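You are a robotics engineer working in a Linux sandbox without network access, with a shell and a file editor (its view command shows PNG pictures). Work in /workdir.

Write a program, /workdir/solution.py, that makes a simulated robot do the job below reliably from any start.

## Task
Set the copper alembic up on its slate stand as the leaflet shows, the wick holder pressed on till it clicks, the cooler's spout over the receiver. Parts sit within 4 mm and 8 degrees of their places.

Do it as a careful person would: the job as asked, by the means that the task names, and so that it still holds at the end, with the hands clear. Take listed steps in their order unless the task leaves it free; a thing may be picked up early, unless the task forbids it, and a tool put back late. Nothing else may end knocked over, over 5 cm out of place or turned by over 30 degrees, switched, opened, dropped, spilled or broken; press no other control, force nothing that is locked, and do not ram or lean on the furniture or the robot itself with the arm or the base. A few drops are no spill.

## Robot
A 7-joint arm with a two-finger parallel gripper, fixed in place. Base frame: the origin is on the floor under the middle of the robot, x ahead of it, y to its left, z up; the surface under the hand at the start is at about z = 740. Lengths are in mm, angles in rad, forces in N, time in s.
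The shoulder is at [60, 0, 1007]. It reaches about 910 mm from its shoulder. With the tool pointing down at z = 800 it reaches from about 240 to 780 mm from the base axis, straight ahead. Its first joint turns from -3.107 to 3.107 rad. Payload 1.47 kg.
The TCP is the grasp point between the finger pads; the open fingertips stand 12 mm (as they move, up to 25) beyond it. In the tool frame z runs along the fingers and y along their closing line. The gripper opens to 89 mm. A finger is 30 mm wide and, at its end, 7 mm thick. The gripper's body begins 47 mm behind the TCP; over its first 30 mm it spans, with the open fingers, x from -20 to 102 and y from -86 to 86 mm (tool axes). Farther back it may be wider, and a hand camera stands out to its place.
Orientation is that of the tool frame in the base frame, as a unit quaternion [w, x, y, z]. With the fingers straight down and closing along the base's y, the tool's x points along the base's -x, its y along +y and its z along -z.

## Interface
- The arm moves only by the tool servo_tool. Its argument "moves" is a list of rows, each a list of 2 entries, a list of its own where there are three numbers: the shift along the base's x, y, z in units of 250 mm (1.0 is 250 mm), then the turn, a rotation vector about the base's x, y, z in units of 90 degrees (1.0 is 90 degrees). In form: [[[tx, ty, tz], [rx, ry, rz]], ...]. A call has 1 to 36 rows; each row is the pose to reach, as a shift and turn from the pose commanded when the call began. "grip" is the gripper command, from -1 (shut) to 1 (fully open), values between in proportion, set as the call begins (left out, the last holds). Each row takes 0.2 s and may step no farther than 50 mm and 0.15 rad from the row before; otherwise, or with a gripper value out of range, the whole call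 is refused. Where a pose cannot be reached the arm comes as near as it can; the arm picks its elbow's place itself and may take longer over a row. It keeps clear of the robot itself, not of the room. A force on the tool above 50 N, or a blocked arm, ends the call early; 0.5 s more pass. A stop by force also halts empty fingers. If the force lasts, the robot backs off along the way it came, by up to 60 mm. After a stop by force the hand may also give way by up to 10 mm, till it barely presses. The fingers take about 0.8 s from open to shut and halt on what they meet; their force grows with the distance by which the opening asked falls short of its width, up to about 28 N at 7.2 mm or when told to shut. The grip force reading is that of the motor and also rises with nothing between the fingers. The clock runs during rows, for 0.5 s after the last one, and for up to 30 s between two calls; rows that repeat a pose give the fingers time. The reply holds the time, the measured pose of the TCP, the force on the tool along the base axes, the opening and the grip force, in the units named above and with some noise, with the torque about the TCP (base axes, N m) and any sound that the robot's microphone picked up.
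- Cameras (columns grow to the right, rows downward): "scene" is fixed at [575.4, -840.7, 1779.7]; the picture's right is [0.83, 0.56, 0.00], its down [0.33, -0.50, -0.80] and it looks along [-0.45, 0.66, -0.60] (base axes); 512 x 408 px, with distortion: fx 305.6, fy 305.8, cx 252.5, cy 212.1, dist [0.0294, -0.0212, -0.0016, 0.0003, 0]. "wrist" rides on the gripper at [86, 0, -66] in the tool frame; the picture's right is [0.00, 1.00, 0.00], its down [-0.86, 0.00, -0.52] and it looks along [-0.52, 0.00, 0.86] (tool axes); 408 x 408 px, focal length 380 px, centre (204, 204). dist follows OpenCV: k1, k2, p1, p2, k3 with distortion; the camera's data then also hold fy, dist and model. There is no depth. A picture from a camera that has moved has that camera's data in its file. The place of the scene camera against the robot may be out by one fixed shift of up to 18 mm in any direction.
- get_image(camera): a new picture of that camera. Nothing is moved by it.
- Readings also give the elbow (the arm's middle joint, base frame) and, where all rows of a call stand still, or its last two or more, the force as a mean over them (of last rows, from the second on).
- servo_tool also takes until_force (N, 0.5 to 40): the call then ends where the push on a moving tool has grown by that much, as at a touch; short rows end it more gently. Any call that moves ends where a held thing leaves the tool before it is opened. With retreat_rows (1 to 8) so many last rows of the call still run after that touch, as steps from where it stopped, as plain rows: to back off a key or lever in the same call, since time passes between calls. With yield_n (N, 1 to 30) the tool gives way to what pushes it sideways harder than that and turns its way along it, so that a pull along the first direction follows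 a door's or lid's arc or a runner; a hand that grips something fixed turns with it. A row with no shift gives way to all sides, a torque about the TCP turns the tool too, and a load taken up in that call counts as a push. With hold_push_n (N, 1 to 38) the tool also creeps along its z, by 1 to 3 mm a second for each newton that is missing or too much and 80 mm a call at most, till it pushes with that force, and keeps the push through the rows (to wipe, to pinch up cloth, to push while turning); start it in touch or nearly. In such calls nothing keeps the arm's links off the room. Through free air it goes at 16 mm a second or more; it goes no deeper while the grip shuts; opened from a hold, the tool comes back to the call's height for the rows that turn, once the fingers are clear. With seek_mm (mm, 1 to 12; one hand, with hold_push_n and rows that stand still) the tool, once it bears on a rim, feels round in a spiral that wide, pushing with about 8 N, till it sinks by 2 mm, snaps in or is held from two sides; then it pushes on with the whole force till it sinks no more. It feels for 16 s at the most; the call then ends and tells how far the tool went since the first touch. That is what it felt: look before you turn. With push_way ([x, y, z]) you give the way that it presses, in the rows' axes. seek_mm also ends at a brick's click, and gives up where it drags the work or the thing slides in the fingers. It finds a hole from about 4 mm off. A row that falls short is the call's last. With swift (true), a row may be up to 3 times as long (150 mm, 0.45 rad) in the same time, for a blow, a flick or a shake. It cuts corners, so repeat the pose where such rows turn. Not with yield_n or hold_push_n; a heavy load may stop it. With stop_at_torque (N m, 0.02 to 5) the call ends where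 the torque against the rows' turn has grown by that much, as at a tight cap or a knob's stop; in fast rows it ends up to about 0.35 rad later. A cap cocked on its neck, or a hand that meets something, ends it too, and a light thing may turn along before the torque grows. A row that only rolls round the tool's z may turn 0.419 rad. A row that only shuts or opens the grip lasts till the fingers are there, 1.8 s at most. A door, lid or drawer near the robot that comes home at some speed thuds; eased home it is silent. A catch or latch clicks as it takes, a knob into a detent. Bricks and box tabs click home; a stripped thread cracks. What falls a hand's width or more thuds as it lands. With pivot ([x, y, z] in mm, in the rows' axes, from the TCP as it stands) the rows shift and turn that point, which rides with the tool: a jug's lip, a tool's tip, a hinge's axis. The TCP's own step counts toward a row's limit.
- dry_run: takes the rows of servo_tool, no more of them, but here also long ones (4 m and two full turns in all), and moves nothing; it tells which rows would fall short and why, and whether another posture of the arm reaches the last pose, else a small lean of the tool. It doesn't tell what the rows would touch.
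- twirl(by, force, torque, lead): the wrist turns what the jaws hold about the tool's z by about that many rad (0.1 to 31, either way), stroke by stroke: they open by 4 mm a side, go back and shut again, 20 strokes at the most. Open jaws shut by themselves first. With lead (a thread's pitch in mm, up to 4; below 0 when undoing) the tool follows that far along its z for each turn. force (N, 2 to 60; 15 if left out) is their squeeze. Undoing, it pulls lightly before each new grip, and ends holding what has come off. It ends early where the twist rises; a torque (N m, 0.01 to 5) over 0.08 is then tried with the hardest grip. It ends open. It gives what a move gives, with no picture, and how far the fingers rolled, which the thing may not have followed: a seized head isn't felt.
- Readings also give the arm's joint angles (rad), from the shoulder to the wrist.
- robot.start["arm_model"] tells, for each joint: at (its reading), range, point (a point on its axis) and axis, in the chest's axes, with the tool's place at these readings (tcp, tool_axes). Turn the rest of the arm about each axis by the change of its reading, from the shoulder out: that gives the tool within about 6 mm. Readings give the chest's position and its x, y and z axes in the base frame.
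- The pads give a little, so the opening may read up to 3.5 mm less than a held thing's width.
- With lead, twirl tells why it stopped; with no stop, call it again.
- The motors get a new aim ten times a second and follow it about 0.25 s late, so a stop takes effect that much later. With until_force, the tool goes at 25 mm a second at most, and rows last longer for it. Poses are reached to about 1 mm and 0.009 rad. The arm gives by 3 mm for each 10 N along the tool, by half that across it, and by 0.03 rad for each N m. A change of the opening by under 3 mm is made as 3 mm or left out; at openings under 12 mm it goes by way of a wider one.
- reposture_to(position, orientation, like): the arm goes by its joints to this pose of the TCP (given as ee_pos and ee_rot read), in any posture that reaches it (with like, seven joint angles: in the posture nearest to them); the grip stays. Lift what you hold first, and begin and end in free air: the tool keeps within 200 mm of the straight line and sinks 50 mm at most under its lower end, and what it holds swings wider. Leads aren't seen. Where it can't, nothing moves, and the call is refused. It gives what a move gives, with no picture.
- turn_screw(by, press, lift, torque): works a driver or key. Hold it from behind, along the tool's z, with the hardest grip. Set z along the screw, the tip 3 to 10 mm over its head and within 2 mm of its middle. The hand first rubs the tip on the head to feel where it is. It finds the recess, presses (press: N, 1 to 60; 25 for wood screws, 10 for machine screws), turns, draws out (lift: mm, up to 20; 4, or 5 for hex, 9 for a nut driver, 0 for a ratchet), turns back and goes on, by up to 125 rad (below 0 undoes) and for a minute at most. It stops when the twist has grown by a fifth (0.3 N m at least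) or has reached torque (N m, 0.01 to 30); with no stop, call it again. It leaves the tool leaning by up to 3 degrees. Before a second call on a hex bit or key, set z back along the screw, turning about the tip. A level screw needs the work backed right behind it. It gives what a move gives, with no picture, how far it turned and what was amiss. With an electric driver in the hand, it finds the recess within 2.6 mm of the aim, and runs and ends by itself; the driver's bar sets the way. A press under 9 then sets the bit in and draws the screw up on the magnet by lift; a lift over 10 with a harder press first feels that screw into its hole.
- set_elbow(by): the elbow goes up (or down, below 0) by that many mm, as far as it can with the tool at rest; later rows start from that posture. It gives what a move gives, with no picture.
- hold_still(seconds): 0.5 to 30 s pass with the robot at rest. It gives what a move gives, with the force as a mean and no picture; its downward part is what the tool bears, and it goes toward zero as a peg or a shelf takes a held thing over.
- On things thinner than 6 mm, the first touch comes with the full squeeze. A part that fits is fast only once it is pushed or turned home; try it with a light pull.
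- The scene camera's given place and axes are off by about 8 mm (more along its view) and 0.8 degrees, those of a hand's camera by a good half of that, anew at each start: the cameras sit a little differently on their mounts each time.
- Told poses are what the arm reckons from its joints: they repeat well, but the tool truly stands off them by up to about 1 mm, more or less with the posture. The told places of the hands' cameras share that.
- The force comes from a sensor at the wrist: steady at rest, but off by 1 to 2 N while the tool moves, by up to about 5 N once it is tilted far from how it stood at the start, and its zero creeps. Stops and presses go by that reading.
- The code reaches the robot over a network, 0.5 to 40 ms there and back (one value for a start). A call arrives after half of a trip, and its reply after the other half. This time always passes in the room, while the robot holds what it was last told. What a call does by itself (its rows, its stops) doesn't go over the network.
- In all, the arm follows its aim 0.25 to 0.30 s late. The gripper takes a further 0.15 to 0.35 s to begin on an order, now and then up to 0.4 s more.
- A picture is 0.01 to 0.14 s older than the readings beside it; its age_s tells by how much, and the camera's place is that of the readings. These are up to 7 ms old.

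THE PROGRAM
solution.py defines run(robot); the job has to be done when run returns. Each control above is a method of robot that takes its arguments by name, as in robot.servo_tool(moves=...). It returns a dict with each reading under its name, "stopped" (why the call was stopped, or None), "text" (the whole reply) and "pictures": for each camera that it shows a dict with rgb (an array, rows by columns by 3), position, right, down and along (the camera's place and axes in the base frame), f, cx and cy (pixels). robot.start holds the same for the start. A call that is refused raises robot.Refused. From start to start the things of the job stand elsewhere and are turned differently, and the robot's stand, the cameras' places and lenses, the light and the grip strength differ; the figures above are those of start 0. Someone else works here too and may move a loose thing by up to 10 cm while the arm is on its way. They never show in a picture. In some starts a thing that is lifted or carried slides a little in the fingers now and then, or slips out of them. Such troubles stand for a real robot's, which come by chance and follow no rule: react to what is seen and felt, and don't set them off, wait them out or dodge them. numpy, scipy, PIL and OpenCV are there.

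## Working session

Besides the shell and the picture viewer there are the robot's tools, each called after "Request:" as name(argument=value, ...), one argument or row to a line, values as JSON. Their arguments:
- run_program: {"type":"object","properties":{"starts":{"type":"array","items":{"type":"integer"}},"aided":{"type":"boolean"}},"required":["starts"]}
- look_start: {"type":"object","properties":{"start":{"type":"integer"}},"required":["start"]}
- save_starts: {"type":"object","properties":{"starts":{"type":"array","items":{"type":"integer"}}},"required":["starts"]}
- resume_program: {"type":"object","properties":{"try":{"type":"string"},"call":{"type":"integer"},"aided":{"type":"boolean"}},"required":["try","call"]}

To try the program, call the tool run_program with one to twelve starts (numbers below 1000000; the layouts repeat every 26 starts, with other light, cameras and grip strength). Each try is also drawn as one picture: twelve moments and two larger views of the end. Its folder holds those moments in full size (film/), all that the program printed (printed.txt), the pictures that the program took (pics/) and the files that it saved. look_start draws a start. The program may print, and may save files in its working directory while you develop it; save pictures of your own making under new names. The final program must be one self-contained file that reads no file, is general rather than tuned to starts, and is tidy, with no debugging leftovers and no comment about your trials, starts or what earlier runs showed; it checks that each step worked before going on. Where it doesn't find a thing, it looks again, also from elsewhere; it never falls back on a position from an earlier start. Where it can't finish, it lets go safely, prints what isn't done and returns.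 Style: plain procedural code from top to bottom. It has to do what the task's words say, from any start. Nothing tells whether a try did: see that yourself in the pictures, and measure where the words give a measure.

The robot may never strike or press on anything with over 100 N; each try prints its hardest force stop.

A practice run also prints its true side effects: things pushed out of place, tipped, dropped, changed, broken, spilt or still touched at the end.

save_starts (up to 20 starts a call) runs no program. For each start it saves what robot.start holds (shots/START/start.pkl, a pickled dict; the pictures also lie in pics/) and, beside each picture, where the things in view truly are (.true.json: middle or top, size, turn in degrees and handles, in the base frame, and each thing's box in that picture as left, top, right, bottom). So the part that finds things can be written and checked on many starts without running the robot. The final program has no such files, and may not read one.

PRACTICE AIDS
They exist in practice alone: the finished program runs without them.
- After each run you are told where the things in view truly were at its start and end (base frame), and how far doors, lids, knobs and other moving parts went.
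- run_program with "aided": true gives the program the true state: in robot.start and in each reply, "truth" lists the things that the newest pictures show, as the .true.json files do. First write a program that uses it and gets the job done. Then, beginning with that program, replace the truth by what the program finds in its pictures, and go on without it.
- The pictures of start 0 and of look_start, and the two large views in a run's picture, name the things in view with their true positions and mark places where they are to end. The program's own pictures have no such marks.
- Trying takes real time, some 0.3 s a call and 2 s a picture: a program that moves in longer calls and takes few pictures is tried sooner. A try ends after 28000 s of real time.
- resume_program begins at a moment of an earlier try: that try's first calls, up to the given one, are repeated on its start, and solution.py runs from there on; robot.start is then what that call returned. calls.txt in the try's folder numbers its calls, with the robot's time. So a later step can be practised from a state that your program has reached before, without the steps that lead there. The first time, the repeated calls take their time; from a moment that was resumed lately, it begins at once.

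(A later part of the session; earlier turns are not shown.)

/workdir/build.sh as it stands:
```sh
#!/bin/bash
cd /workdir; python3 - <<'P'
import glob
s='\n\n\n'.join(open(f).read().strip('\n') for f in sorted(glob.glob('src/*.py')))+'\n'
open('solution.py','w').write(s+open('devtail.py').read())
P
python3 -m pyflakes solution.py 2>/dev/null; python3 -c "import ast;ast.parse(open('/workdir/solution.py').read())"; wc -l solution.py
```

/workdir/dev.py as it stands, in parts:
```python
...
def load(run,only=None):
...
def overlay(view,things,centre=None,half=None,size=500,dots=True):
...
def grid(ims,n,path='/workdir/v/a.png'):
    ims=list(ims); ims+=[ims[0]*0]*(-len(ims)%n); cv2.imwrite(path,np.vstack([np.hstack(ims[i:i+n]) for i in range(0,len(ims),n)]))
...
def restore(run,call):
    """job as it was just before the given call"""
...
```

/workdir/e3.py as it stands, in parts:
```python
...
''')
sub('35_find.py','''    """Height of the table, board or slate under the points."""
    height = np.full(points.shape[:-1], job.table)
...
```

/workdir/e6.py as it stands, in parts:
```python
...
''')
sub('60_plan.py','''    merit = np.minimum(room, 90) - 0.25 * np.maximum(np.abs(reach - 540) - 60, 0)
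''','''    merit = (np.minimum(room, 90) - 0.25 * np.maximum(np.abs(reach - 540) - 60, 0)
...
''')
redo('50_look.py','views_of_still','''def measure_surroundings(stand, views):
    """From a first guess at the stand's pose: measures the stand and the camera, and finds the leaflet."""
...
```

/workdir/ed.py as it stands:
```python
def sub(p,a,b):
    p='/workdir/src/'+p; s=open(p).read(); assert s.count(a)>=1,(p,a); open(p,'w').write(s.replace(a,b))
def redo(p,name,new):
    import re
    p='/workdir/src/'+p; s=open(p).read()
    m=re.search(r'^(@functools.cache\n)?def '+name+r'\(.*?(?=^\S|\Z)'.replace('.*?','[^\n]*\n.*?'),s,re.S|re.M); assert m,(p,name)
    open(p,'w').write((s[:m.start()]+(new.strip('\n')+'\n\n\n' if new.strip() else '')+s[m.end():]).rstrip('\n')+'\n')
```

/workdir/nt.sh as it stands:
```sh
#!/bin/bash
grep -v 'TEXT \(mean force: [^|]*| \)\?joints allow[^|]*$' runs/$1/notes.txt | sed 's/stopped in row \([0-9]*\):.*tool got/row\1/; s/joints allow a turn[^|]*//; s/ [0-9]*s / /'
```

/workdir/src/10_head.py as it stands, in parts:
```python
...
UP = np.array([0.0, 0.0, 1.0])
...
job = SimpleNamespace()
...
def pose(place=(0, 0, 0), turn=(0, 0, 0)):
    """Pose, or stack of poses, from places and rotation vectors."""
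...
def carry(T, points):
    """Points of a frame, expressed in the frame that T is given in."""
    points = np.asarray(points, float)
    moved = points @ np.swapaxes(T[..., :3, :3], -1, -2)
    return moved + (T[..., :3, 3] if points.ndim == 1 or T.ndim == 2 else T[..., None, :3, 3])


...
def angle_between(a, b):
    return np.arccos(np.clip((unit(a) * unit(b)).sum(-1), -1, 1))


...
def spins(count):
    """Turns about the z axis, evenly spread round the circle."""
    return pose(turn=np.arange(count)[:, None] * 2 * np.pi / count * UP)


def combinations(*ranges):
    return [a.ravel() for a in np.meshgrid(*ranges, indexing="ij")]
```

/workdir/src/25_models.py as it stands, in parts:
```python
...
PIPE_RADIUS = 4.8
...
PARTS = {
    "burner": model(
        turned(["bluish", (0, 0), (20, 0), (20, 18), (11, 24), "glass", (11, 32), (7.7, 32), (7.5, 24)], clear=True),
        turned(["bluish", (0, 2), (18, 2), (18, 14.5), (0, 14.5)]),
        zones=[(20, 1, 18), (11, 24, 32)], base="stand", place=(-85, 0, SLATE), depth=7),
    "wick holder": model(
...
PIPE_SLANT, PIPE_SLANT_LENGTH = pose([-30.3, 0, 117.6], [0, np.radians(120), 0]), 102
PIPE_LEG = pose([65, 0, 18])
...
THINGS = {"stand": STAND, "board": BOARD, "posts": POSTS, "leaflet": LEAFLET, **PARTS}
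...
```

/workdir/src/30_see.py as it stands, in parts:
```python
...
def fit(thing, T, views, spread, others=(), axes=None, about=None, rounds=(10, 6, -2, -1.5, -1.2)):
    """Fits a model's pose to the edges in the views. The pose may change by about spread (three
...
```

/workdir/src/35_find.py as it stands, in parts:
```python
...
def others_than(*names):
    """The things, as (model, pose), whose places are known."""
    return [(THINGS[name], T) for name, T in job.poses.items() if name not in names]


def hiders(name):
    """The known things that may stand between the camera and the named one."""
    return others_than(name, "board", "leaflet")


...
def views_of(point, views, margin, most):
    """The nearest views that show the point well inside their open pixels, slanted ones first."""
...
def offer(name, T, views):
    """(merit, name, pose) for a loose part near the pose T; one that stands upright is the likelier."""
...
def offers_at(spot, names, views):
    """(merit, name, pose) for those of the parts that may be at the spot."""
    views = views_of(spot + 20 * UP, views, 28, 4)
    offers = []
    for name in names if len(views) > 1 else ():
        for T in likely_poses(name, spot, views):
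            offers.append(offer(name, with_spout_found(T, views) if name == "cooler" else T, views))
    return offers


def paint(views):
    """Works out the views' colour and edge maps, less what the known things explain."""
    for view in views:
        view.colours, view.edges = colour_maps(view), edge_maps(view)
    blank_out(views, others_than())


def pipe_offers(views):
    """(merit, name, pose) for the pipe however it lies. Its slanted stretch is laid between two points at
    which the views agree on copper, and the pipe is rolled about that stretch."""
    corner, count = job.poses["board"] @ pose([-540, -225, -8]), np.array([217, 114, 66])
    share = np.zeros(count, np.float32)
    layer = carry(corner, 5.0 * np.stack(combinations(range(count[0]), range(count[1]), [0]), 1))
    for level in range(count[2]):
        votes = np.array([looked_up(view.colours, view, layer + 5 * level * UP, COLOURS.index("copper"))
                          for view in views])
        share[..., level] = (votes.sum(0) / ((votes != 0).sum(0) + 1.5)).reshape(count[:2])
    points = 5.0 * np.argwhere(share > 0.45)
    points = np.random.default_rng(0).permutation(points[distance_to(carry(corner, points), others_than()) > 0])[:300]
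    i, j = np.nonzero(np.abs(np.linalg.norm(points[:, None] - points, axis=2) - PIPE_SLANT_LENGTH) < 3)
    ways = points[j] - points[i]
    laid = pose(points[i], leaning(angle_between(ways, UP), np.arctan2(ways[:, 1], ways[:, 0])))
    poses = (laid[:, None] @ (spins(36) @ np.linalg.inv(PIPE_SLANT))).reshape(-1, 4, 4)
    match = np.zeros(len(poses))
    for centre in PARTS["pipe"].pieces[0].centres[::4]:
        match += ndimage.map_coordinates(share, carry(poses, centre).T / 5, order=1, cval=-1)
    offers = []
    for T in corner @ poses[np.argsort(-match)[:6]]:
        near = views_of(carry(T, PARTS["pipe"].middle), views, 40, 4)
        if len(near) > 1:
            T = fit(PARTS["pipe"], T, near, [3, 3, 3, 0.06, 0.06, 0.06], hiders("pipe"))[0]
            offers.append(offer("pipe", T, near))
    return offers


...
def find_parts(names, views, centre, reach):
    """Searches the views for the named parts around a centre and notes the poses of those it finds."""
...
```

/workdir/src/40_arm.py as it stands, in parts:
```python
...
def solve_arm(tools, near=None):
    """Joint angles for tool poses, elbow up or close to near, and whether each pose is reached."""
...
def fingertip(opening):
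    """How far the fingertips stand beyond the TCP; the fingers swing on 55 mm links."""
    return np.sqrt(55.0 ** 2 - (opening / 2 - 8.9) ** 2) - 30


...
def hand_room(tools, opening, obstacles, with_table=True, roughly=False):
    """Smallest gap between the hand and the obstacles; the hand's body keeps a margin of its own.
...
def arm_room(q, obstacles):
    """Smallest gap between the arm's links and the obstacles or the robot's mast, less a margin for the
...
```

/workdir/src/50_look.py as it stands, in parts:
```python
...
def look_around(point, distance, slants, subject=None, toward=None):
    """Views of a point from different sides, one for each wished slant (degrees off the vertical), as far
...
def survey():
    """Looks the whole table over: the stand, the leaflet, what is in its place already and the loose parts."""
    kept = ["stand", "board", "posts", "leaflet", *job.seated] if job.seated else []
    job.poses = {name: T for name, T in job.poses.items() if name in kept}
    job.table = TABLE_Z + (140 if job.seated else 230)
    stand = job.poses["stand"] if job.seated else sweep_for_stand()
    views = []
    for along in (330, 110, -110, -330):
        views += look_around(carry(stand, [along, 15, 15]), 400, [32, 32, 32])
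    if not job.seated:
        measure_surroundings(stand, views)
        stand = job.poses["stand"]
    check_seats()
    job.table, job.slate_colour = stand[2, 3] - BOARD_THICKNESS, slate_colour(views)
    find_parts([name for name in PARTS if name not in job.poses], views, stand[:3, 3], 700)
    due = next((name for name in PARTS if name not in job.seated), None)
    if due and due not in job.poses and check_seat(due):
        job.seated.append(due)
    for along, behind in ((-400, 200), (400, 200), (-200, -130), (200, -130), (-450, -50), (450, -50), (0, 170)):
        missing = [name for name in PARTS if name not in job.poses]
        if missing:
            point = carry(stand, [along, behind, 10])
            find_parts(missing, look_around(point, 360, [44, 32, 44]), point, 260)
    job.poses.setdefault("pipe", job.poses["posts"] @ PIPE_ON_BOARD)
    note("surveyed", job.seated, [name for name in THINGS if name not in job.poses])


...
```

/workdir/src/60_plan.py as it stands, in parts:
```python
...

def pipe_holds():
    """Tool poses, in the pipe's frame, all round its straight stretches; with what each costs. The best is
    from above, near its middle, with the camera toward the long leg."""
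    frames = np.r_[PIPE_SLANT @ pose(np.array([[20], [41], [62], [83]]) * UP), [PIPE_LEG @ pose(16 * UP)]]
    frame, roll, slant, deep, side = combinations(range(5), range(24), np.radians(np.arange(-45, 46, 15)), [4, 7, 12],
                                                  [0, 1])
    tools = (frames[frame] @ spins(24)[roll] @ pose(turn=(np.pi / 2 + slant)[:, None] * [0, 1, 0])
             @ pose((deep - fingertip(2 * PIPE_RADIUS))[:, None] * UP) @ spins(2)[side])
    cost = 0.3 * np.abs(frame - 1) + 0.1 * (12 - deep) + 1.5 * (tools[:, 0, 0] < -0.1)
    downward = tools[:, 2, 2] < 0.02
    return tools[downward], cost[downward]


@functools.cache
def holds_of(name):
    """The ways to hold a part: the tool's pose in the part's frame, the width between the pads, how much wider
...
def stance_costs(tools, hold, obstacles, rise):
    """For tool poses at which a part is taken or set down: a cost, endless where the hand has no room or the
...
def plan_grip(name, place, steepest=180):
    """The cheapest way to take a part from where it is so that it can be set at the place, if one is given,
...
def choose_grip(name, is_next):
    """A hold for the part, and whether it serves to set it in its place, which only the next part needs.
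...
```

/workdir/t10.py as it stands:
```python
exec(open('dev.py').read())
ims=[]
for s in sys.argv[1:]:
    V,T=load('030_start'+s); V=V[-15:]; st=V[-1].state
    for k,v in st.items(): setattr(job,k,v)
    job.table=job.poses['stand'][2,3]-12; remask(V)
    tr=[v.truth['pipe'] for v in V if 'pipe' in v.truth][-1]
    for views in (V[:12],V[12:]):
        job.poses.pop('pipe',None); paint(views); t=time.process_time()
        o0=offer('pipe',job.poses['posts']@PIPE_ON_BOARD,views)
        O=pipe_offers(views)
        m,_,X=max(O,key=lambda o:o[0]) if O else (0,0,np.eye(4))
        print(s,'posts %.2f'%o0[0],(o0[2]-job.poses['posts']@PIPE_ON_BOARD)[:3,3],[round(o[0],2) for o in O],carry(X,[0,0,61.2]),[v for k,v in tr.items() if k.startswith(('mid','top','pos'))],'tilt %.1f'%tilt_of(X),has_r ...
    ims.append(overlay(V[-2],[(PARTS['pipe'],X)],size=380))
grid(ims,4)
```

Request:
resume_program(
  try="020_start30",
  call=358,
  aided=true,
)

```text
start 30: the program ran to its end; ended at 843 s after 168 calls; force stops 0; side effects: none; picture: runs/033_start30/film.png
truly, at the start (base frame, mm): glass spirit burner middle [219.0, 325.0, 768.0], turned 158.0 degrees; slotted iron stove middle [285.0, 492.0, 784.0], turned -76.0 degrees; round copper boiler middle [162.0, 423.0, 793.0], turned -90.0 degrees; copper herb column middle [328.0, 407.0, 781.0], turned -45.0 degrees; packed herb insert middle [385.0, 470.0, 778.0], turned -45.0 degrees; copper onion dome middle [237.0, 664.0, 762.0], turned 46.0 degrees; blue banded receiver middle [614.0, -51.0, 777.0], turned -110.0 degrees; spouted copper cooler middle [722.0, 187.0, 789.0], turned 99.0 degrees; copper cooling coil middle [666.0, 82.0, 804.0], turned -112.0 degrees; swan neck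 pipe middle [544.0, 340.0, 817.0], turned -45.0 degrees; brass wick holder middle [435.0, 442.0, 763.0], turned -137.0 degrees; slate alembic stand middle [474.0, 276.0, 801.0], turned -45.0 degrees; alembic parts board middle [467.0, 269.0, 789.0], turned -45.0 degrees
truly, at the end (base frame, mm): slotted iron stove middle [414.0, 337.0, 802.0], turned -91.0 degrees; round copper boiler middle [414.0, 337.0, 869.0], turned -120.0 degrees; copper herb column middle [414.0, 338.0, 929.0], turned -64.0 degrees; copper onion dome middle [414.0, 338.0, 982.0], turned -139.0 degrees; blue banded receiver middle [548.0, 201.0, 795.0], turned -44.0 degrees; spouted copper cooler middle [517.0, 234.0, 874.0], turned -45.0 degrees; copper cooling coil middle [506.0, 244.0, 893.0], turned -97.0 degrees; swan neck pipe middle [553.0, 381.0, 758.0], turned -96.0 degrees
Trouble: the pipe can't be brought into its place.
Trouble: the pipe can't be brought into its place.
```

Request:
resume_program(
  try="020_start38",
  call=343,
  aided=true,
)

```text
start 38: the program ran to its end; ended at 658 s after 85 calls; force stops 0; side effects: none; picture: runs/034_start38/film.png
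truly, at the start (base frame, mm): glass spirit burner middle [575.0, 213.0, 768.0], turned -85.0 degrees; slotted iron stove middle [254.0, 470.0, 784.0], turned -124.0 degrees; round copper boiler middle [196.0, 553.0, 793.0], turned -45.0 degrees; copper herb column middle [369.0, 246.0, 781.0], turned 149.0 degrees; packed herb insert middle [110.0, 530.0, 778.0], turned -139.0 degrees; copper onion dome middle [333.0, 659.0, 785.0], turned -36.0 degrees; blue banded receiver middle [448.0, 91.0, 757.0], turned 45.0 degrees; spouted copper cooler middle [626.0, 265.0, 789.0], turned -45.0 degrees; copper cooling coil middle [623.0, 91.0, 804.0], turned 68.0 degrees; swan neck pipe middle [509.0, 446.0, 817.0], turned -45.0 degrees; brass wick holder middle [417.0, 197.0, 763.0], turned 169.0 degrees; slate alembic stand middle [438.0, 382.0, 801.0], turned -45.0 degrees; alembic parts board middle [431.0, 375.0, 789.0], turned -45.0 degrees
truly, at the end (base frame, mm): slotted iron stove middle [379.0, 442.0, 802.0], turned -140.0 degrees; round copper boiler middle [378.0, 443.0, 869.0], turned -60.0 degrees; copper herb column middle [377.0, 443.0, 929.0], turned 164.0 degrees; copper onion dome middle [378.0, 442.0, 982.0], turned -52.0 degrees; blue banded receiver middle [513.0, 308.0, 795.0], turned 142.0 degrees; spouted copper cooler middle [482.0, 340.0, 874.0], turned -45.0 degrees; copper cooling coil middle [472.0, 350.0, 893.0], turned 97.0 degrees; swan neck pipe middle [425.0, 396.0, 994.0], turned -44.0 degrees
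The alembic is set up.
```

Request:
resume_program(
  try="020_start41",
  call=549,
  aided=true,
)

```text
start 41: the program ran to its end; ended at 1235 s after 208 calls; force stops 0; side effects: none; picture: runs/035_start41/film.png
truly, at the start (base frame, mm): glass spirit burner middle [374.0, 261.0, 768.0], turned -68.0 degrees; slotted iron stove middle [205.0, 381.0, 780.0], turned -119.0 degrees; round copper boiler middle [141.0, 555.0, 793.0], turned 121.0 degrees; copper herb column middle [323.0, 602.0, 781.0], turned 71.0 degrees; packed herb insert middle [255.0, 326.0, 771.0], turned 122.0 degrees; copper onion dome middle [267.0, 689.0, 785.0], turned -60.0 degrees; blue banded receiver middle [541.0, 131.0, 777.0], turned -94.0 degrees; spouted copper cooler middle [696.0, 295.0, 789.0], turned 16.0 degrees; copper cooling coil middle [727.0, 81.0, 764.0], turned 42.0 degrees; swan neck pipe middle [509.0, 445.0, 817.0], turned -45.0 degrees
truly, at the end (base frame, mm): slotted iron stove middle [378.0, 441.0, 802.0], turned -105.0 degrees; round copper boiler middle [377.0, 441.0, 869.0], turned 91.0 degrees; copper herb column middle [377.0, 442.0, 929.0], turned 56.0 degrees; copper onion dome middle [376.0, 442.0, 982.0], turned 10.0 degrees; blue banded receiver middle [513.0, 308.0, 795.0], turned -65.0 degrees; spouted copper cooler middle [480.0, 339.0, 874.0], turned -46.0 degrees; copper cooling coil middle [469.0, 350.0, 894.0], turned 74.0 degrees; swan neck pipe middle [400.0, 390.0, 977.0], turned -29.0 degrees
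Trouble: the pipe isn't to be found.
Trouble: the pipe isn't to be found.
```

```bash
cd /workdir; for r in 032_start29 033_start30 034_start38 035_start41; do echo == $r; ./nt.sh $r | grep -v "coil checked\|receiver checked\|dome checked" | sed 's/\[burner wick.*coil\]//' | cut -c1-150 | head -16; done; cat > p4.py <<'P'
exec(open('dev.py').read())
ims=[]
for run,lo,hi in (('033_start30',46,56),('035_start41',38,100)):
    V,T=load(run,lambda i:lo<i<hi)
    for v in (V[:3] if '30' in run else V[:2]+V[-4:]):
        im=overlay(v,[],size=420); cv2.putText(im,run[-2:]+':'+str(v.call),(5,20),0,.7,(0,0,255),2); ims.append(im)
grid(ims,3)
P
OMP_NUM_THREADS=1 python3 p4.py
```

```text
== 032_start29
0 case 020_start29 in pipe 
45 surveyed  []
54 pipe located 0.91 <[547.1 319.8 741.8] t49.3>
54 pipe plan True 1.90 9.6 17 <[568.5 385.6 815.6] t161.8> <[25.9 -6.2 97.6] t148.6>
59 pipe before the grip 0.41 0.41 <[547.2 319.9 741.8] t49.3>
62 pipe gripped 10.0 9.6 [-0.30 -0.60 0.20]
62 pipe way out 45 20 -1.25 8.5 -8.9
64 pipe in hand 0.42 [-0.24 -0.00 -0.12] [-0.10 -0.04 0.06]
67 pipe in hand 0.42 [-0.04 -0.04 -0.11] [-0.09 -0.01 0.02]
67 pipe base seen 0.40 [-0.14 -1.22 -0.01]
71 pipe lowered True [0.14 0.31 0.01] [-1.00 -0.60 1.00] [-0.60 -0.30 0.00]
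79 pipe checked 0.40 [-0.39 0.21 -0.92] 0.47 0.26
83 pipe checked 0.39 [-0.37 0.37 -0.75] 0.34 0.33
== 033_start30
0 case 020_start30 out pipe 
1 TEXT out of reach, approached as far as the arm can: row 4 (row 4: the arm is stretched; short by 3.0 mm and 0.017 rad)
3 TEXT out of reach, approached as far as the arm can: row 1 (row 1: the arm is stretched; short by 30.0 mm and 0.0 rad)
42 surveyed  []
48 pipe located 0.87 <[614.5 375.1 758.9] t90.9>
54 pipe located 0.88 <[614.7 375.1 758.9] t91.3>
60 pipe located 0.86 <[614.6 375.2 758.6] t90.8>
66 pipe located 0.87 <[614.6 375.3 758.3] t90.7>
72 pipe located 0.86 <[614.7 375.0 758.6] t90.9>
78 pipe located 0.88 <[614.7 375.3 758.6] t90.8>
84 pipe located 0.87 <[614.6 375.2 759.0] t91.2>
84 TROUBLE the pipe can't be brought into its place
124 surveyed  []
130 pipe located 0.89 <[614.5 375.3 759.4] t91.5>
136 pipe located 0.90 <[614.7 375.2 759.2] t91.4>
142 pipe located 0.88 <[614.6 375.2 758.8] t91.1>
== 034_start38
0 case 020_start38 straight pipe 
41 surveyed  []
46 pipe located 0.92 <[508.6 445.5 753.0] t0.5>
46 pipe plan True 0.08 9.6 17 <[511.4 441.9 863.0] t179.5> <[5.2 0.00 109.9] t180.0>
49 pipe before the grip 0.39 0.39 <[508.5 445.6 753.1] t0.5>
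52 pipe gripped 10.0 9.6 [0.20 0.20 0.20]
54 pipe in hand 0.38 [-0.20 0.07 -0.08] [0.04 -0.06 0.04]
57 pipe in hand 0.36 [-0.03 -0.17 -0.01] [-0.12 -0.01 0.04]
57 pipe base seen 0.42 [0.89 -0.77 -0.00]
61 pipe lowered True [-0.35 0.65 -0.80] [-0.40 0.70 0.50] [0.00 0.60 -0.30]
69 pipe checked 0.36 [0.57 0.59 -0.20] 0.33 0.13
73 pipe checked 0.35 [0.16 -0.41 0.15] 0.39 0.27
== 035_start41
0 case 020_start41 straight pipe 
3 TEXT out of reach, approached as far as the arm can: row 4 (row 4: the arm is stretched; short by 18.0 mm and 0.0 rad)
45 pipe checked 0.22 [0.51 -0.95 -1.96] 0.91 0.98
94 surveyed  []
98 pipe located 0.04 <[506.6 446.1 754.2] t1.1>
104 pipe searched None
104 TROUBLE the pipe isn't to be found
147 pipe checked 0.19 [0.23 -0.17 -0.41] 0.21 0.39
196 surveyed  []
200 pipe located 0.05 <[505.9 447.2 753.6] t0.9>
206 pipe searched None
206 TROUBLE the pipe isn't to be found
```

View /workdir/v/a.png

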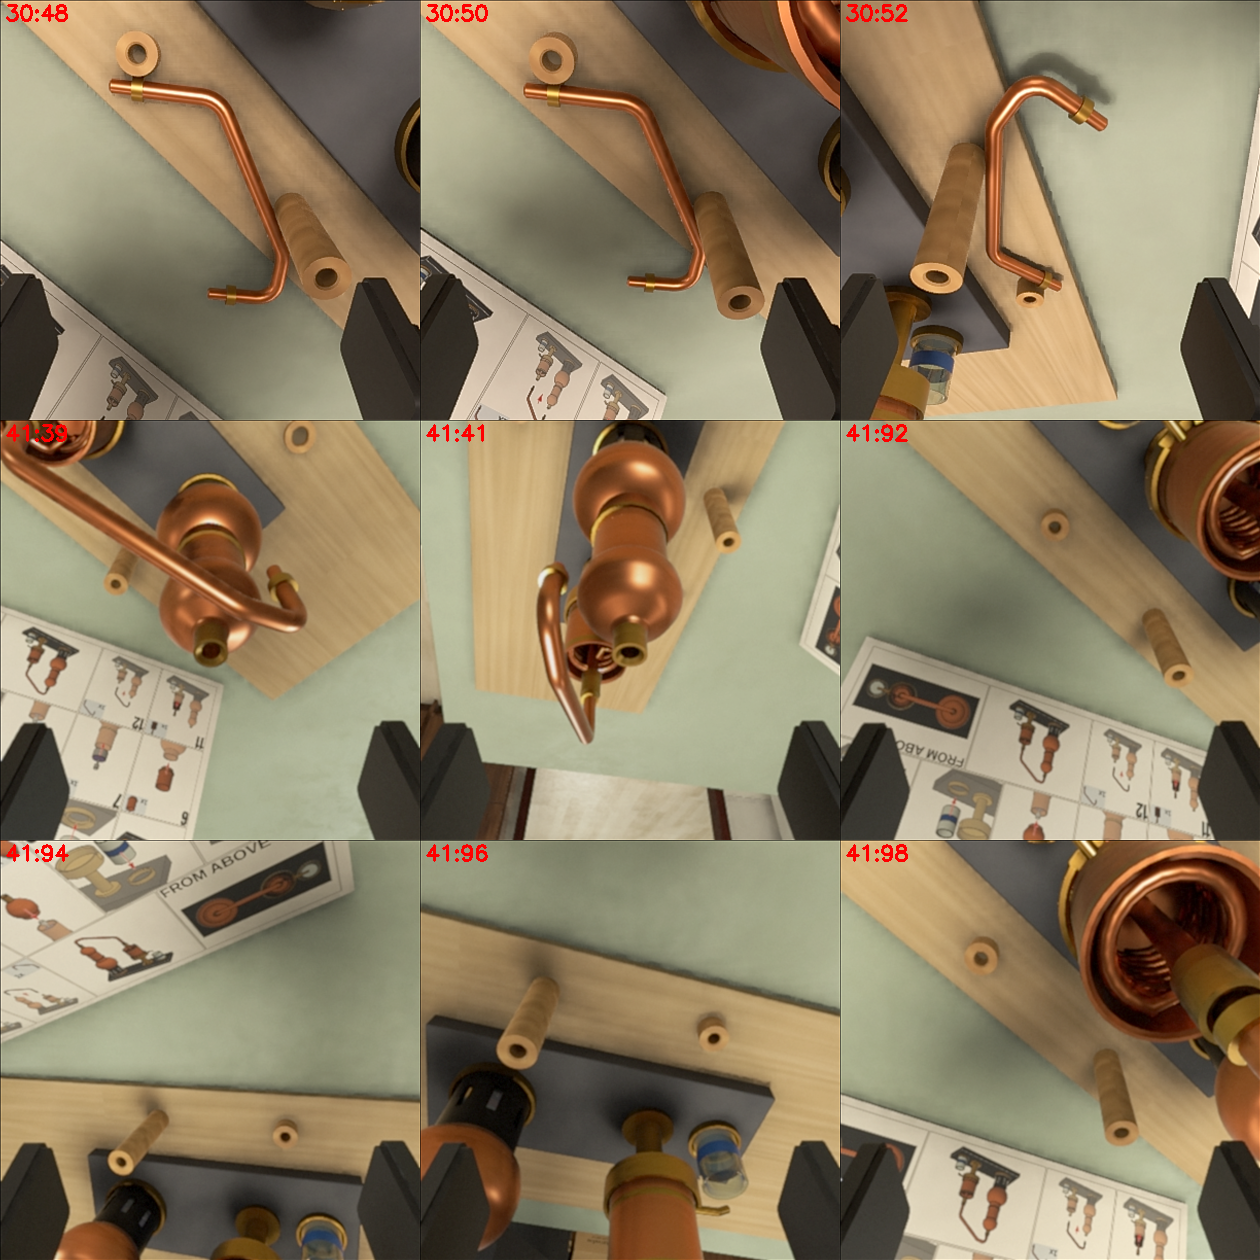

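```bash
cd /workdir; cat > p3.py <<'P'
exec(open('dev.py').read())
V=restore('033_start30',49); job.aim=job.tool
T=job.poses['pipe']; H=holds_of('pipe'); tools=T@np.array([h.tool for h in H]); gape=np.array([h.gape for h in H])
lean=np.degrees(angle_between(tools[:,:3,2],-UP))
for job.margin in (3,-1):
  k=np.flatnonzero((gape==9)&(lean<60)); room=hand_room(tools[k],18.6,others_than('pipe'))
  for i in k[np.argsort(-room)[:6]]:
    print(job.margin,round(lean[i]),carry(H[i].tool,[0,0,21]),{n:round(float(hand_room(tools[i][None],18.6,[(THINGS[n],X)],False)[0]),1) for n,X in job.poses.items() if n!='pipe' and hand_room(tools[i][None],18.6,[(THINGS[n],X)],False)[0]<8})
P
OMP_NUM_THREADS=1 python3 p3.py
```

```text
3 1 [41.58 -0.15 76.1 ] {'board': 1.8}
3 1 [41.58 -3.15 76.1 ] {'board': -1.2}
3 1 [23.39 -0.15 86.6 ] {'board': 1.5, 'posts': -2.0}
3 1 [23.39 -3.15 86.6 ] {'board': -1.5, 'posts': -2.0}
3 30 [65.08 -0.13 34.  ] {'board': -5.0, 'posts': -5.2}
3 22 [65.04 -0.14 33.96] {'board': -5.1, 'posts': -5.2, 'stove': -2.5, 'boiler': -4.9}
-1 1 [41.58 -0.15 76.1 ] {'board': 1.8}
-1 1 [23.39 -0.15 86.6 ] {'board': 1.5, 'posts': 2.0}
-1 1 [41.58 -3.15 76.1 ] {'board': -1.2}
-1 1 [23.39 -3.15 86.6 ] {'board': -1.5, 'posts': 2.0}
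-1 16 [41.61 -0.15 76.08] {'board': -2.0, 'posts': -1.7}
-1 16 [42.29 -3.05 75.69] {'board': -4.9, 'posts': -3.7}
```

```bash
cd /workdir; cat >> p3.py <<'P'
job.margin=3
k=np.flatnonzero((gape==9)&(lean<60)); room=hand_room(tools[k],18.6,others_than('pipe')); i=k[room.argmax()]
h=H[i]; t=tools[i][None]; print(t[0], h.cost)
print(stance_costs(t,h,others_than('pipe'),45), solve_arm(t))
for b in (0,14,30,55): print(b,hand_room(t@pose(-b*UP),18.6,others_than('pipe')),hand_room(t@pose(-b*UP),9.6,others_than('pipe')))
print(arm_room(solve_arm(t)[0],others_than('pipe')), plan_grip('pipe',None))
P
OMP_NUM_THREADS=1 python3 p3.py | tail -16
```

```text
-1 1 [41.58 -0.15 76.1 ] {'board': 1.8}
-1 1 [23.39 -0.15 86.6 ] {'board': 1.5, 'posts': 2.0}
-1 1 [41.58 -3.15 76.1 ] {'board': -1.2}
-1 1 [23.39 -3.15 86.6 ] {'board': -1.5, 'posts': 2.0}
-1 16 [41.61 -0.15 76.08] {'board': -2.0, 'posts': -1.7}
-1 16 [42.29 -3.05 75.69] {'board': -4.9, 'posts': -3.7}
[[  0.41  -0.91   0.02 534.23]
 [ -0.91  -0.41  -0.   341.59]
 [  0.01  -0.01  -1.   778.61]
 [  0.     0.     0.     1.  ]] 1.9
(array([inf]), array([[ 0.63,  0.61, -0.  ,  1.76, -0.02,  0.76,  1.79]])) (array([[ 0.63,  0.61, -0.  ,  1.76, -0.02,  0.76,  1.79]]), array([ True]))
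0 [1.75] [1.96]
14 [12.] [12.]
30 [12.] [12.]
55 [12.5] [12.5]
[-30.52] None
```

```bash
cd /workdir; cat > e7.py <<'P'
exec(open('ed.py').read())
redo('60_plan.py','pipe_holds','''
def pipe_holds():
    """Tool poses, in the pipe's frame, all round its straight stretches; with what each costs. The best is
    from above, near its middle, with the camera toward the long leg. In the shallowest ones, for a pipe
    that lies flat, the pads' corners reach no farther than the tube does."""
    frames = np.r_[PIPE_SLANT @ pose(np.array([[20], [41], [62], [83]]) * UP), [PIPE_LEG @ pose(16 * UP)]]
    frame, roll, slant, deep, side = combinations(range(5), range(24), np.radians(np.arange(-45, 46, 15)), [0, 7, 12],
                                                  [0, 1])
    cost = 0.3 * np.abs(frame - 1) + 0.1 * (12 - deep)
    deep = np.where(deep, deep, (4.2 - 15 * np.abs(np.sin(slant))) / np.cos(slant))
    tools = (frames[frame] @ spins(24)[roll] @ pose(turn=(np.pi / 2 + slant)[:, None] * [0, 1, 0])
             @ pose((deep - fingertip(2 * PIPE_RADIUS))[:, None] * UP) @ spins(2)[side])
    downward = tools[:, 2, 2] < 0.02
    return tools[downward], (cost + 1.5 * (tools[:, 0, 0] < -0.1))[downward]
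''')
sub('50_look.py','''    for along, behind in ((-400, 200), (400, 200), (-200, -130), (200, -130), (-450, -50), (450, -50), (0, 170)):
        missing = [name for name in PARTS if name not in job.poses]
        if missing:
            point = carry(stand, [along, behind, 10])
            find_parts(missing, look_around(point, 360, [44, 32, 44]), point, 260)
''','''    corners = [(-400, 200, 10), (400, 200, 10), (-200, -130, 10), (200, -130, 10), (-450, -50, 10), (450, -50, 10)]
    middles = [(-20, 0, 200), (0, 170, 10), (0, -100, 10)]
    for point in carry(stand, middles + corners if due == "pipe" else corners + middles):
        missing = [name for name in PARTS if name not in job.poses]
        if missing:
            find_parts(missing, look_around(point, 360, [44, 32, 44]), point, 260)
''')
P
python3 e7.py; cat > p3.py <<'P'
exec(open('dev.py').read())
V=restore('033_start30',49); job.aim=job.tool
t=time.process_time(); h,d=choose_grip('pipe',True); print(h,d,time.process_time()-t)
V=restore('035_start41',46); job.aim=job.tool; job.poses.pop('pipe',None); print([v.call for v in V]); 
for vs in (V[-2:],V[-4:]):
    paint(vs); O=pipe_offers(vs); print([round(o[0],2) for o in O])
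m,_,job.poses['pipe']=max(O,key=lambda o:o[0]); print(job.poses['pipe']); print(choose_grip('pipe',True))
P
OMP_NUM_THREADS=1 python3 p3.py
```

```text
None False 2.429766109
[35, 37, 39, 41, 43, 45]
[np.float64(0.6), np.float64(0.63), np.float64(0.61), np.float64(0.44), np.float64(0.45), np.float64(0.62)]
[np.float64(0.45), np.float64(0.48), np.float64(0.48), np.float64(0.57), np.float64(0.44), np.float64(0.5)]
[[  0.88   0.47  -0.09 415.41]
 [ -0.45   0.88   0.12 375.25]
 [  0.14  -0.07   0.99 907.07]
 [  0.     0.     0.     1.  ]]
(namespace(tool=array([[  1.  ,   0.  ,   0.  ,   5.21],
       [  0.  ,  -1.  ,   0.  ,  -0.  ],
       [  0.  ,  -0.  ,  -1.  , 109.95],
       [  0.  ,   0.  ,   0.  ,   1.  ]]), width=9.6, gape=17, q=array([ 0.9 ,  0.18, -0.01,  1.68, -0.15,  1.33,  1.42]), cost=np.float64(0.26150009136672214)), True)
```

```bash
cd /workdir; cat > e7.py <<'P'
exec(open('ed.py').read())
sub('35_find.py','''    offers = []
    for T in corner @ poses[np.argsort(-match)[:6]]:
        near = views_of(carry(T, PARTS["pipe"].middle), views, 40, 4)
        if len(near) > 1:
            T = fit(PARTS["pipe"], T, near, [3, 3, 3, 0.06, 0.06, 0.06], hiders("pipe"))[0]
            offers.append(offer("pipe", T, near))
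    return offers
''','''    poses, offers = corner @ poses[np.argsort(-match)[:2000]], []
    for _ in range(14):
        near = views_of(carry(poses[0], thing.middle), views, 40, 4) if len(poses) else []
        if len(near) > 1:
            offers.append(offer("pipe", fit(thing, poses[0], near, [3, 3, 3, 0.06, 0.06, 0.06], hiders("pipe"))[0], near))
        traced = carry(poses, centres)
        poses = poses[np.abs(traced - traced[:1]).max((1, 2)) > 7]
    return offers
''')
sub('35_find.py','''    for centre in PARTS["pipe"].pieces[0].centres[::4]:
''','''    for centre in centres:
''')
sub('35_find.py','''    corner, count = job.poses["board"]''','''    thing, centres = PARTS["pipe"], PARTS["pipe"].pieces[0].centres[::4]
    corner, count = job.poses["board"]''')
P
python3 e7.py; OMP_NUM_THREADS=1 python3 p3.py | cut -c1-250; sed -i 's/\[round(o\[0\],2) for o in O\]/np.array([o[0] for o in O])/' t10.py; OMP_NUM_THREADS=1 python3 t10.py 0 2 4 5 6 7 8
```

```text
None False 2.421823269
[35, 37, 39, 41, 43, 45]
[np.float64(0.6), np.float64(0.63), np.float64(0.44), np.float64(0.45), np.float64(0.48), np.float64(0.43), np.float64(0.53), np.float64(0.51), np.float64(0.46), np.float64(0.57), np.float64(0.63), np.float64(0.51), np.float64(0.51), np.float64(0.46)
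[np.float64(0.45), np.float64(0.48), np.float64(0.48), np.float64(0.57), np.float64(0.5), np.float64(0.49), np.float64(0.49), np.float64(0.48), np.float64(0.48), np.float64(0.44), np.float64(0.59), np.float64(0.51), np.float64(0.47), np.float64(0.46)
[[  0.88   0.46  -0.12 409.12]
 [ -0.44   0.88   0.15 377.82]
 [  0.17  -0.08   0.98 911.54]
 [  0.     0.     0.     1.  ]]
(namespace(tool=array([[  1.  ,   0.  ,   0.  ,   5.21],
       [  0.  ,  -1.  ,  -0.  ,  -0.  ],
       [  0.  ,  -0.  ,  -1.  , 109.95],
       [  0.  ,   0.  ,   0.  ,   1.  ]]), width=9.6, gape=17, q=array([ 0.94,  0.18, -0.01,  1.67, -0.19,  1.35,  1.45]), cost=np.float64(0.3135352961084963)), True)
0 posts 0.70 [-1.35  2.98  0.6 ] [1.06 1.06 1.07 1.06 0.63 0.64 0.63 1.06 0.61 1.07 1.06 0.64 1.01 0.61] [474.49 416.08 829.08] [] tilt 0.1 True 3.0s
0 posts 0.70 [-0.42  2.96 -1.19] [1.04 1.04 0.99 1.04 1.04 0.53 1.04 1.04 1.04 0.55 0.65 0.53 0.63 0.55] [474.49 415.9  829.16] [] tilt 0.3 True 1.9s
2 posts 0.19 [-1.1  -1.61 -1.69] [0.89 0.88 0.58 0.89 0.63 0.89 0.53 0.58 0.89 0.77 0.88 0.52 0.57 0.62] [472.19 428.39 777.33] [] tilt 81.7 True 3.1s
2 posts 0.16 [-1.45  3.65 -1.63] [0.66 0.56 0.44 0.87 0.44 0.62 0.45 0.63 0.39 0.43 0.45 0.59 0.56 0.48] [472.29 428.4  778.55] [] tilt 83.4 True 2.0s
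4 posts 0.24 [-2.84  1.14 -2.48] [0.89 0.77 0.87 0.9  0.9  0.73 0.78 0.89 0.9  0.58 0.91 0.65 0.58 0.72] [510.05 333.65 774.22] [] tilt 88.9 True 3.2s
4 posts 0.20 [-2.04  0.24 -2.37] [0.85 0.82 0.85 0.63 0.85 0.58 0.66 0.86 0.86 0.85 0.65 0.48 0.67 0.69] [509.71 334.06 775.46] [] tilt 89.2 True 2.0s
5 posts 0.50 [-2.94 -0.4   1.05] [0.54 0.87 0.91 0.77 0.5  0.47 0.62 0.54 0.56 0.87 0.46 0.79 0.54 0.64] [436.24 436.62 829.98] [] tilt 0.3 True 2.9s
5 posts 0.50 [ 4.46 -2.87  5.16] [0.49 0.88 0.55 0.5  0.89 0.51 0.53 0.88 0.4  0.43 0.55 0.48 0.46 0.5 ] [435.23 435.53 831.03] [] tilt 2.2 True 1.9s
6 posts 0.71 [ 3.73 -2.06  1.69] [0.92 0.87 0.63 0.92 0.56 0.92 0.92 0.57 0.92 0.59 0.61 0.61 0.64 0.92] [548.42 407.73 828.68] [] tilt 0.1 True 3.2s
6 posts 0.66 [ 2.25 -0.11 -3.02] [0.5  0.85 0.61 0.48 0.9  0.9  0.53 0.55 0.56 0.9  0.56 0.49 0.36 0.63] [548.55 408.29 829.32] [] tilt 0.0 True 1.8s
7 posts 0.56 [ 2.12 -4.67 -0.74] [] [ 0.   0.  61.2] [] tilt 0.0 False 0.9s
7 posts 0.43 [-1.3  -0.94  2.45] [0.9  0.9  0.56 0.9  0.9  0.9  0.54 0.9  0.54 0.9  0.54 0.54 0.54 0.54] [576.5  293.19 828.16] [] tilt 2.6 True 1.9s
8 posts 0.84 [ 0.59 -6.74  6.56] [0.83 0.83 0.58 0.49 0.83 0.48 0.82 0.83 0.51 0.51] [472.74 480.75 823.25] [] tilt 6.8 True 2.5s
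8 posts 0.87 [-0.44 -6.86  5.47] [0.86 0.86 0.87 0.86 0.55 0.87 0.53 0.59 0.5  0.87 0.86 0.55 0.54 0.52] [473.07 480.68 822.8 ] [] tilt 6.7 True 1.9s
```

```bash
cd /workdir; cat > p3.py <<'P'
exec(open('dev.py').read())
V=restore('035_start41',46); job.aim=job.tool; job.poses.pop('pipe',None)
vs=V[-4:]; paint(vs); O=pipe_offers(vs); m,_,X=max(O,key=lambda o:o[0])
for k in range(4):
    X=fit(PARTS['pipe'],X,vs,[6,6,6,.1,.1,.1],hiders('pipe'),rounds=(20,10,6,-2,-1.5))[0]; m,_,X=offer('pipe',X,vs); print(m,carry(X,[0,0,61.2]))
grid([overlay(v,[(PARTS['pipe'],X)],size=380) for v in vs]+[overlay(SimpleNamespace(**{**v.__dict__,'rgb':np.repeat(v.colours[...,:1].astype('f4')/2+.5,3,2)}),[],size=380) for v in vs],4)
P
OMP_NUM_THREADS=1 python3 p3.py
```

```text
0.6815937941931007 [400.54 389.1  979.03]
0.6792833189959913 [400.49 389.11 979.03]
0.6809812480980346 [400.52 389.11 979.03]
0.6810437028086117 [400.52 389.11 979.03]
```

View /workdir/v/a.png

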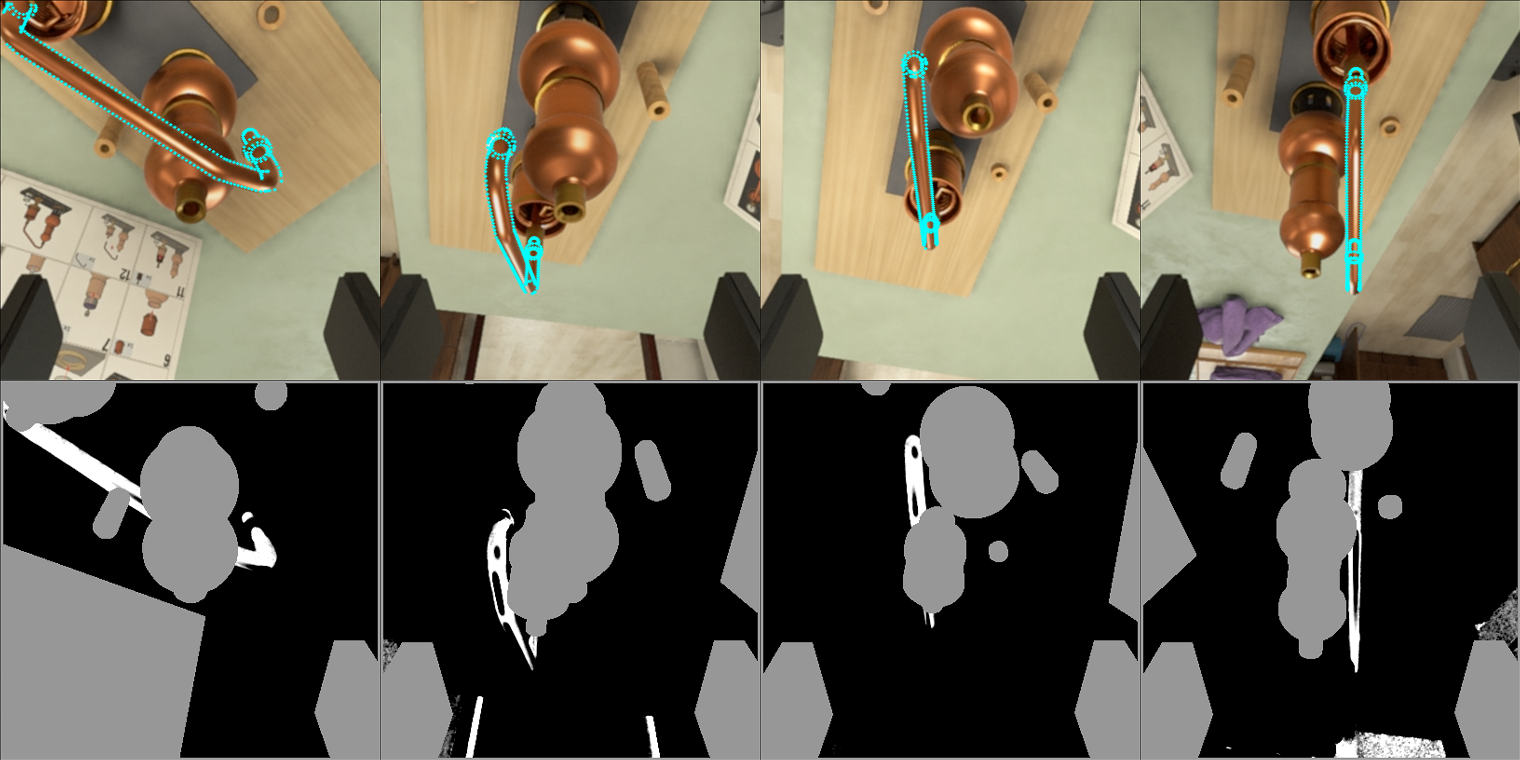

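```bash
cd /workdir; cat > e7.py <<'P'
exec(open('ed.py').read())
sub('35_find.py','''            offers.append(offer("pipe", fit(thing, poses[0], near, [3, 3, 3, 0.06, 0.06, 0.06], hiders("pipe"))[0], near))
''','''            T = fit(thing, poses[0], near, [6, 6, 6, 0.1, 0.1, 0.1], hiders("pipe"), rounds=(20, 10, 6, -2))[0]
            offers.append(offer("pipe", T, near))
''')
P
python3 e7.py; OMP_NUM_THREADS=1 python3 t10.py 0 2 4 5 6 7 8 | sed 's/posts.*\] \[\(.*\)\] \[\(.*\)\] \[\]/\1 | \2/' | cut -c1-140; ./build.sh
```

```text
0 1.06 1.06 1.07 1.06 0.62 0.61 0.63 1.06 0.61 1.07 1.06 0.63 1.06 0.61 | 474.48 416.09 829.09 tilt 0.1 True 2.8s
0 1.04 1.04 1.04 1.04 1.04 0.54 1.04 1.04 1.04 0.56 0.62 0.53 1.04 0.55 | 474.49 415.9  829.16 tilt 0.3 True 1.7s
2 0.89 0.89 0.57 0.89 0.69 0.89 0.55 0.63 0.89 0.88 0.88 0.53 0.64 0.87 | 472.28 428.48 778.42 tilt 83.3 True 2.8s
2 0.86 0.62 0.44 0.86 0.45 0.73 0.44 0.62 0.45 0.44 0.45 0.57 0.56 0.49 | 472.29 428.41 778.61 tilt 83.7 True 1.8s
4 0.9  0.9  0.9  0.9  0.9  0.9  0.89 0.9  0.9  0.57 0.9  0.67 0.58 0.73 | 510.05 333.64 774.21 tilt 89.0 True 3.1s
4 0.85 0.86 0.86 0.67 0.85 0.63 0.85 0.86 0.86 0.86 0.86 0.52 0.85 0.85 | 509.68 334.08 775.48 tilt 89.3 True 1.9s
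5 0.53 0.88 0.88 0.87 0.59 0.5  0.85 0.87 0.59 0.88 0.46 0.88 0.51 0.92 | 435.58 436.41 830.23 tilt 1.0 True 2.7s
5 0.49 0.88 0.88 0.54 0.88 0.88 0.53 0.88 0.51 0.52 0.88 0.49 0.56 0.51 | 435.38 435.61 831.05 tilt 1.9 True 1.8s
6 0.92 0.92 0.87 0.92 0.58 0.92 0.92 0.56 0.92 0.6  0.62 0.61 0.62 0.92 | 548.41 407.72 828.67 tilt 0.1 True 3.0s
6 0.52 0.9  0.9  0.55 0.9  0.9  0.86 0.56 0.56 0.9  0.9  0.47 0.57 0.9  | 548.55 408.29 829.32 tilt 0.0 True 1.8s
7  |  0.   0.  61.2 tilt 0.0 False 0.9s
7 0.9  0.9  0.55 0.9  0.9  0.9  0.54 0.9  0.56 0.9  0.55 0.54 0.54 0.56 | 576.49 293.18 828.17 tilt 2.6 True 1.8s
8 0.82 0.83 0.59 0.49 0.82 0.49 0.83 0.82 0.51 0.54 | 472.72 480.74 823.3  tilt 6.8 True 2.4s
8 0.86 0.86 0.87 0.86 0.55 0.86 0.55 0.87 0.51 0.87 0.87 0.54 0.55 0.54 | 473.07 480.69 822.83 tilt 6.8 True 1.8s
2002 solution.py
```

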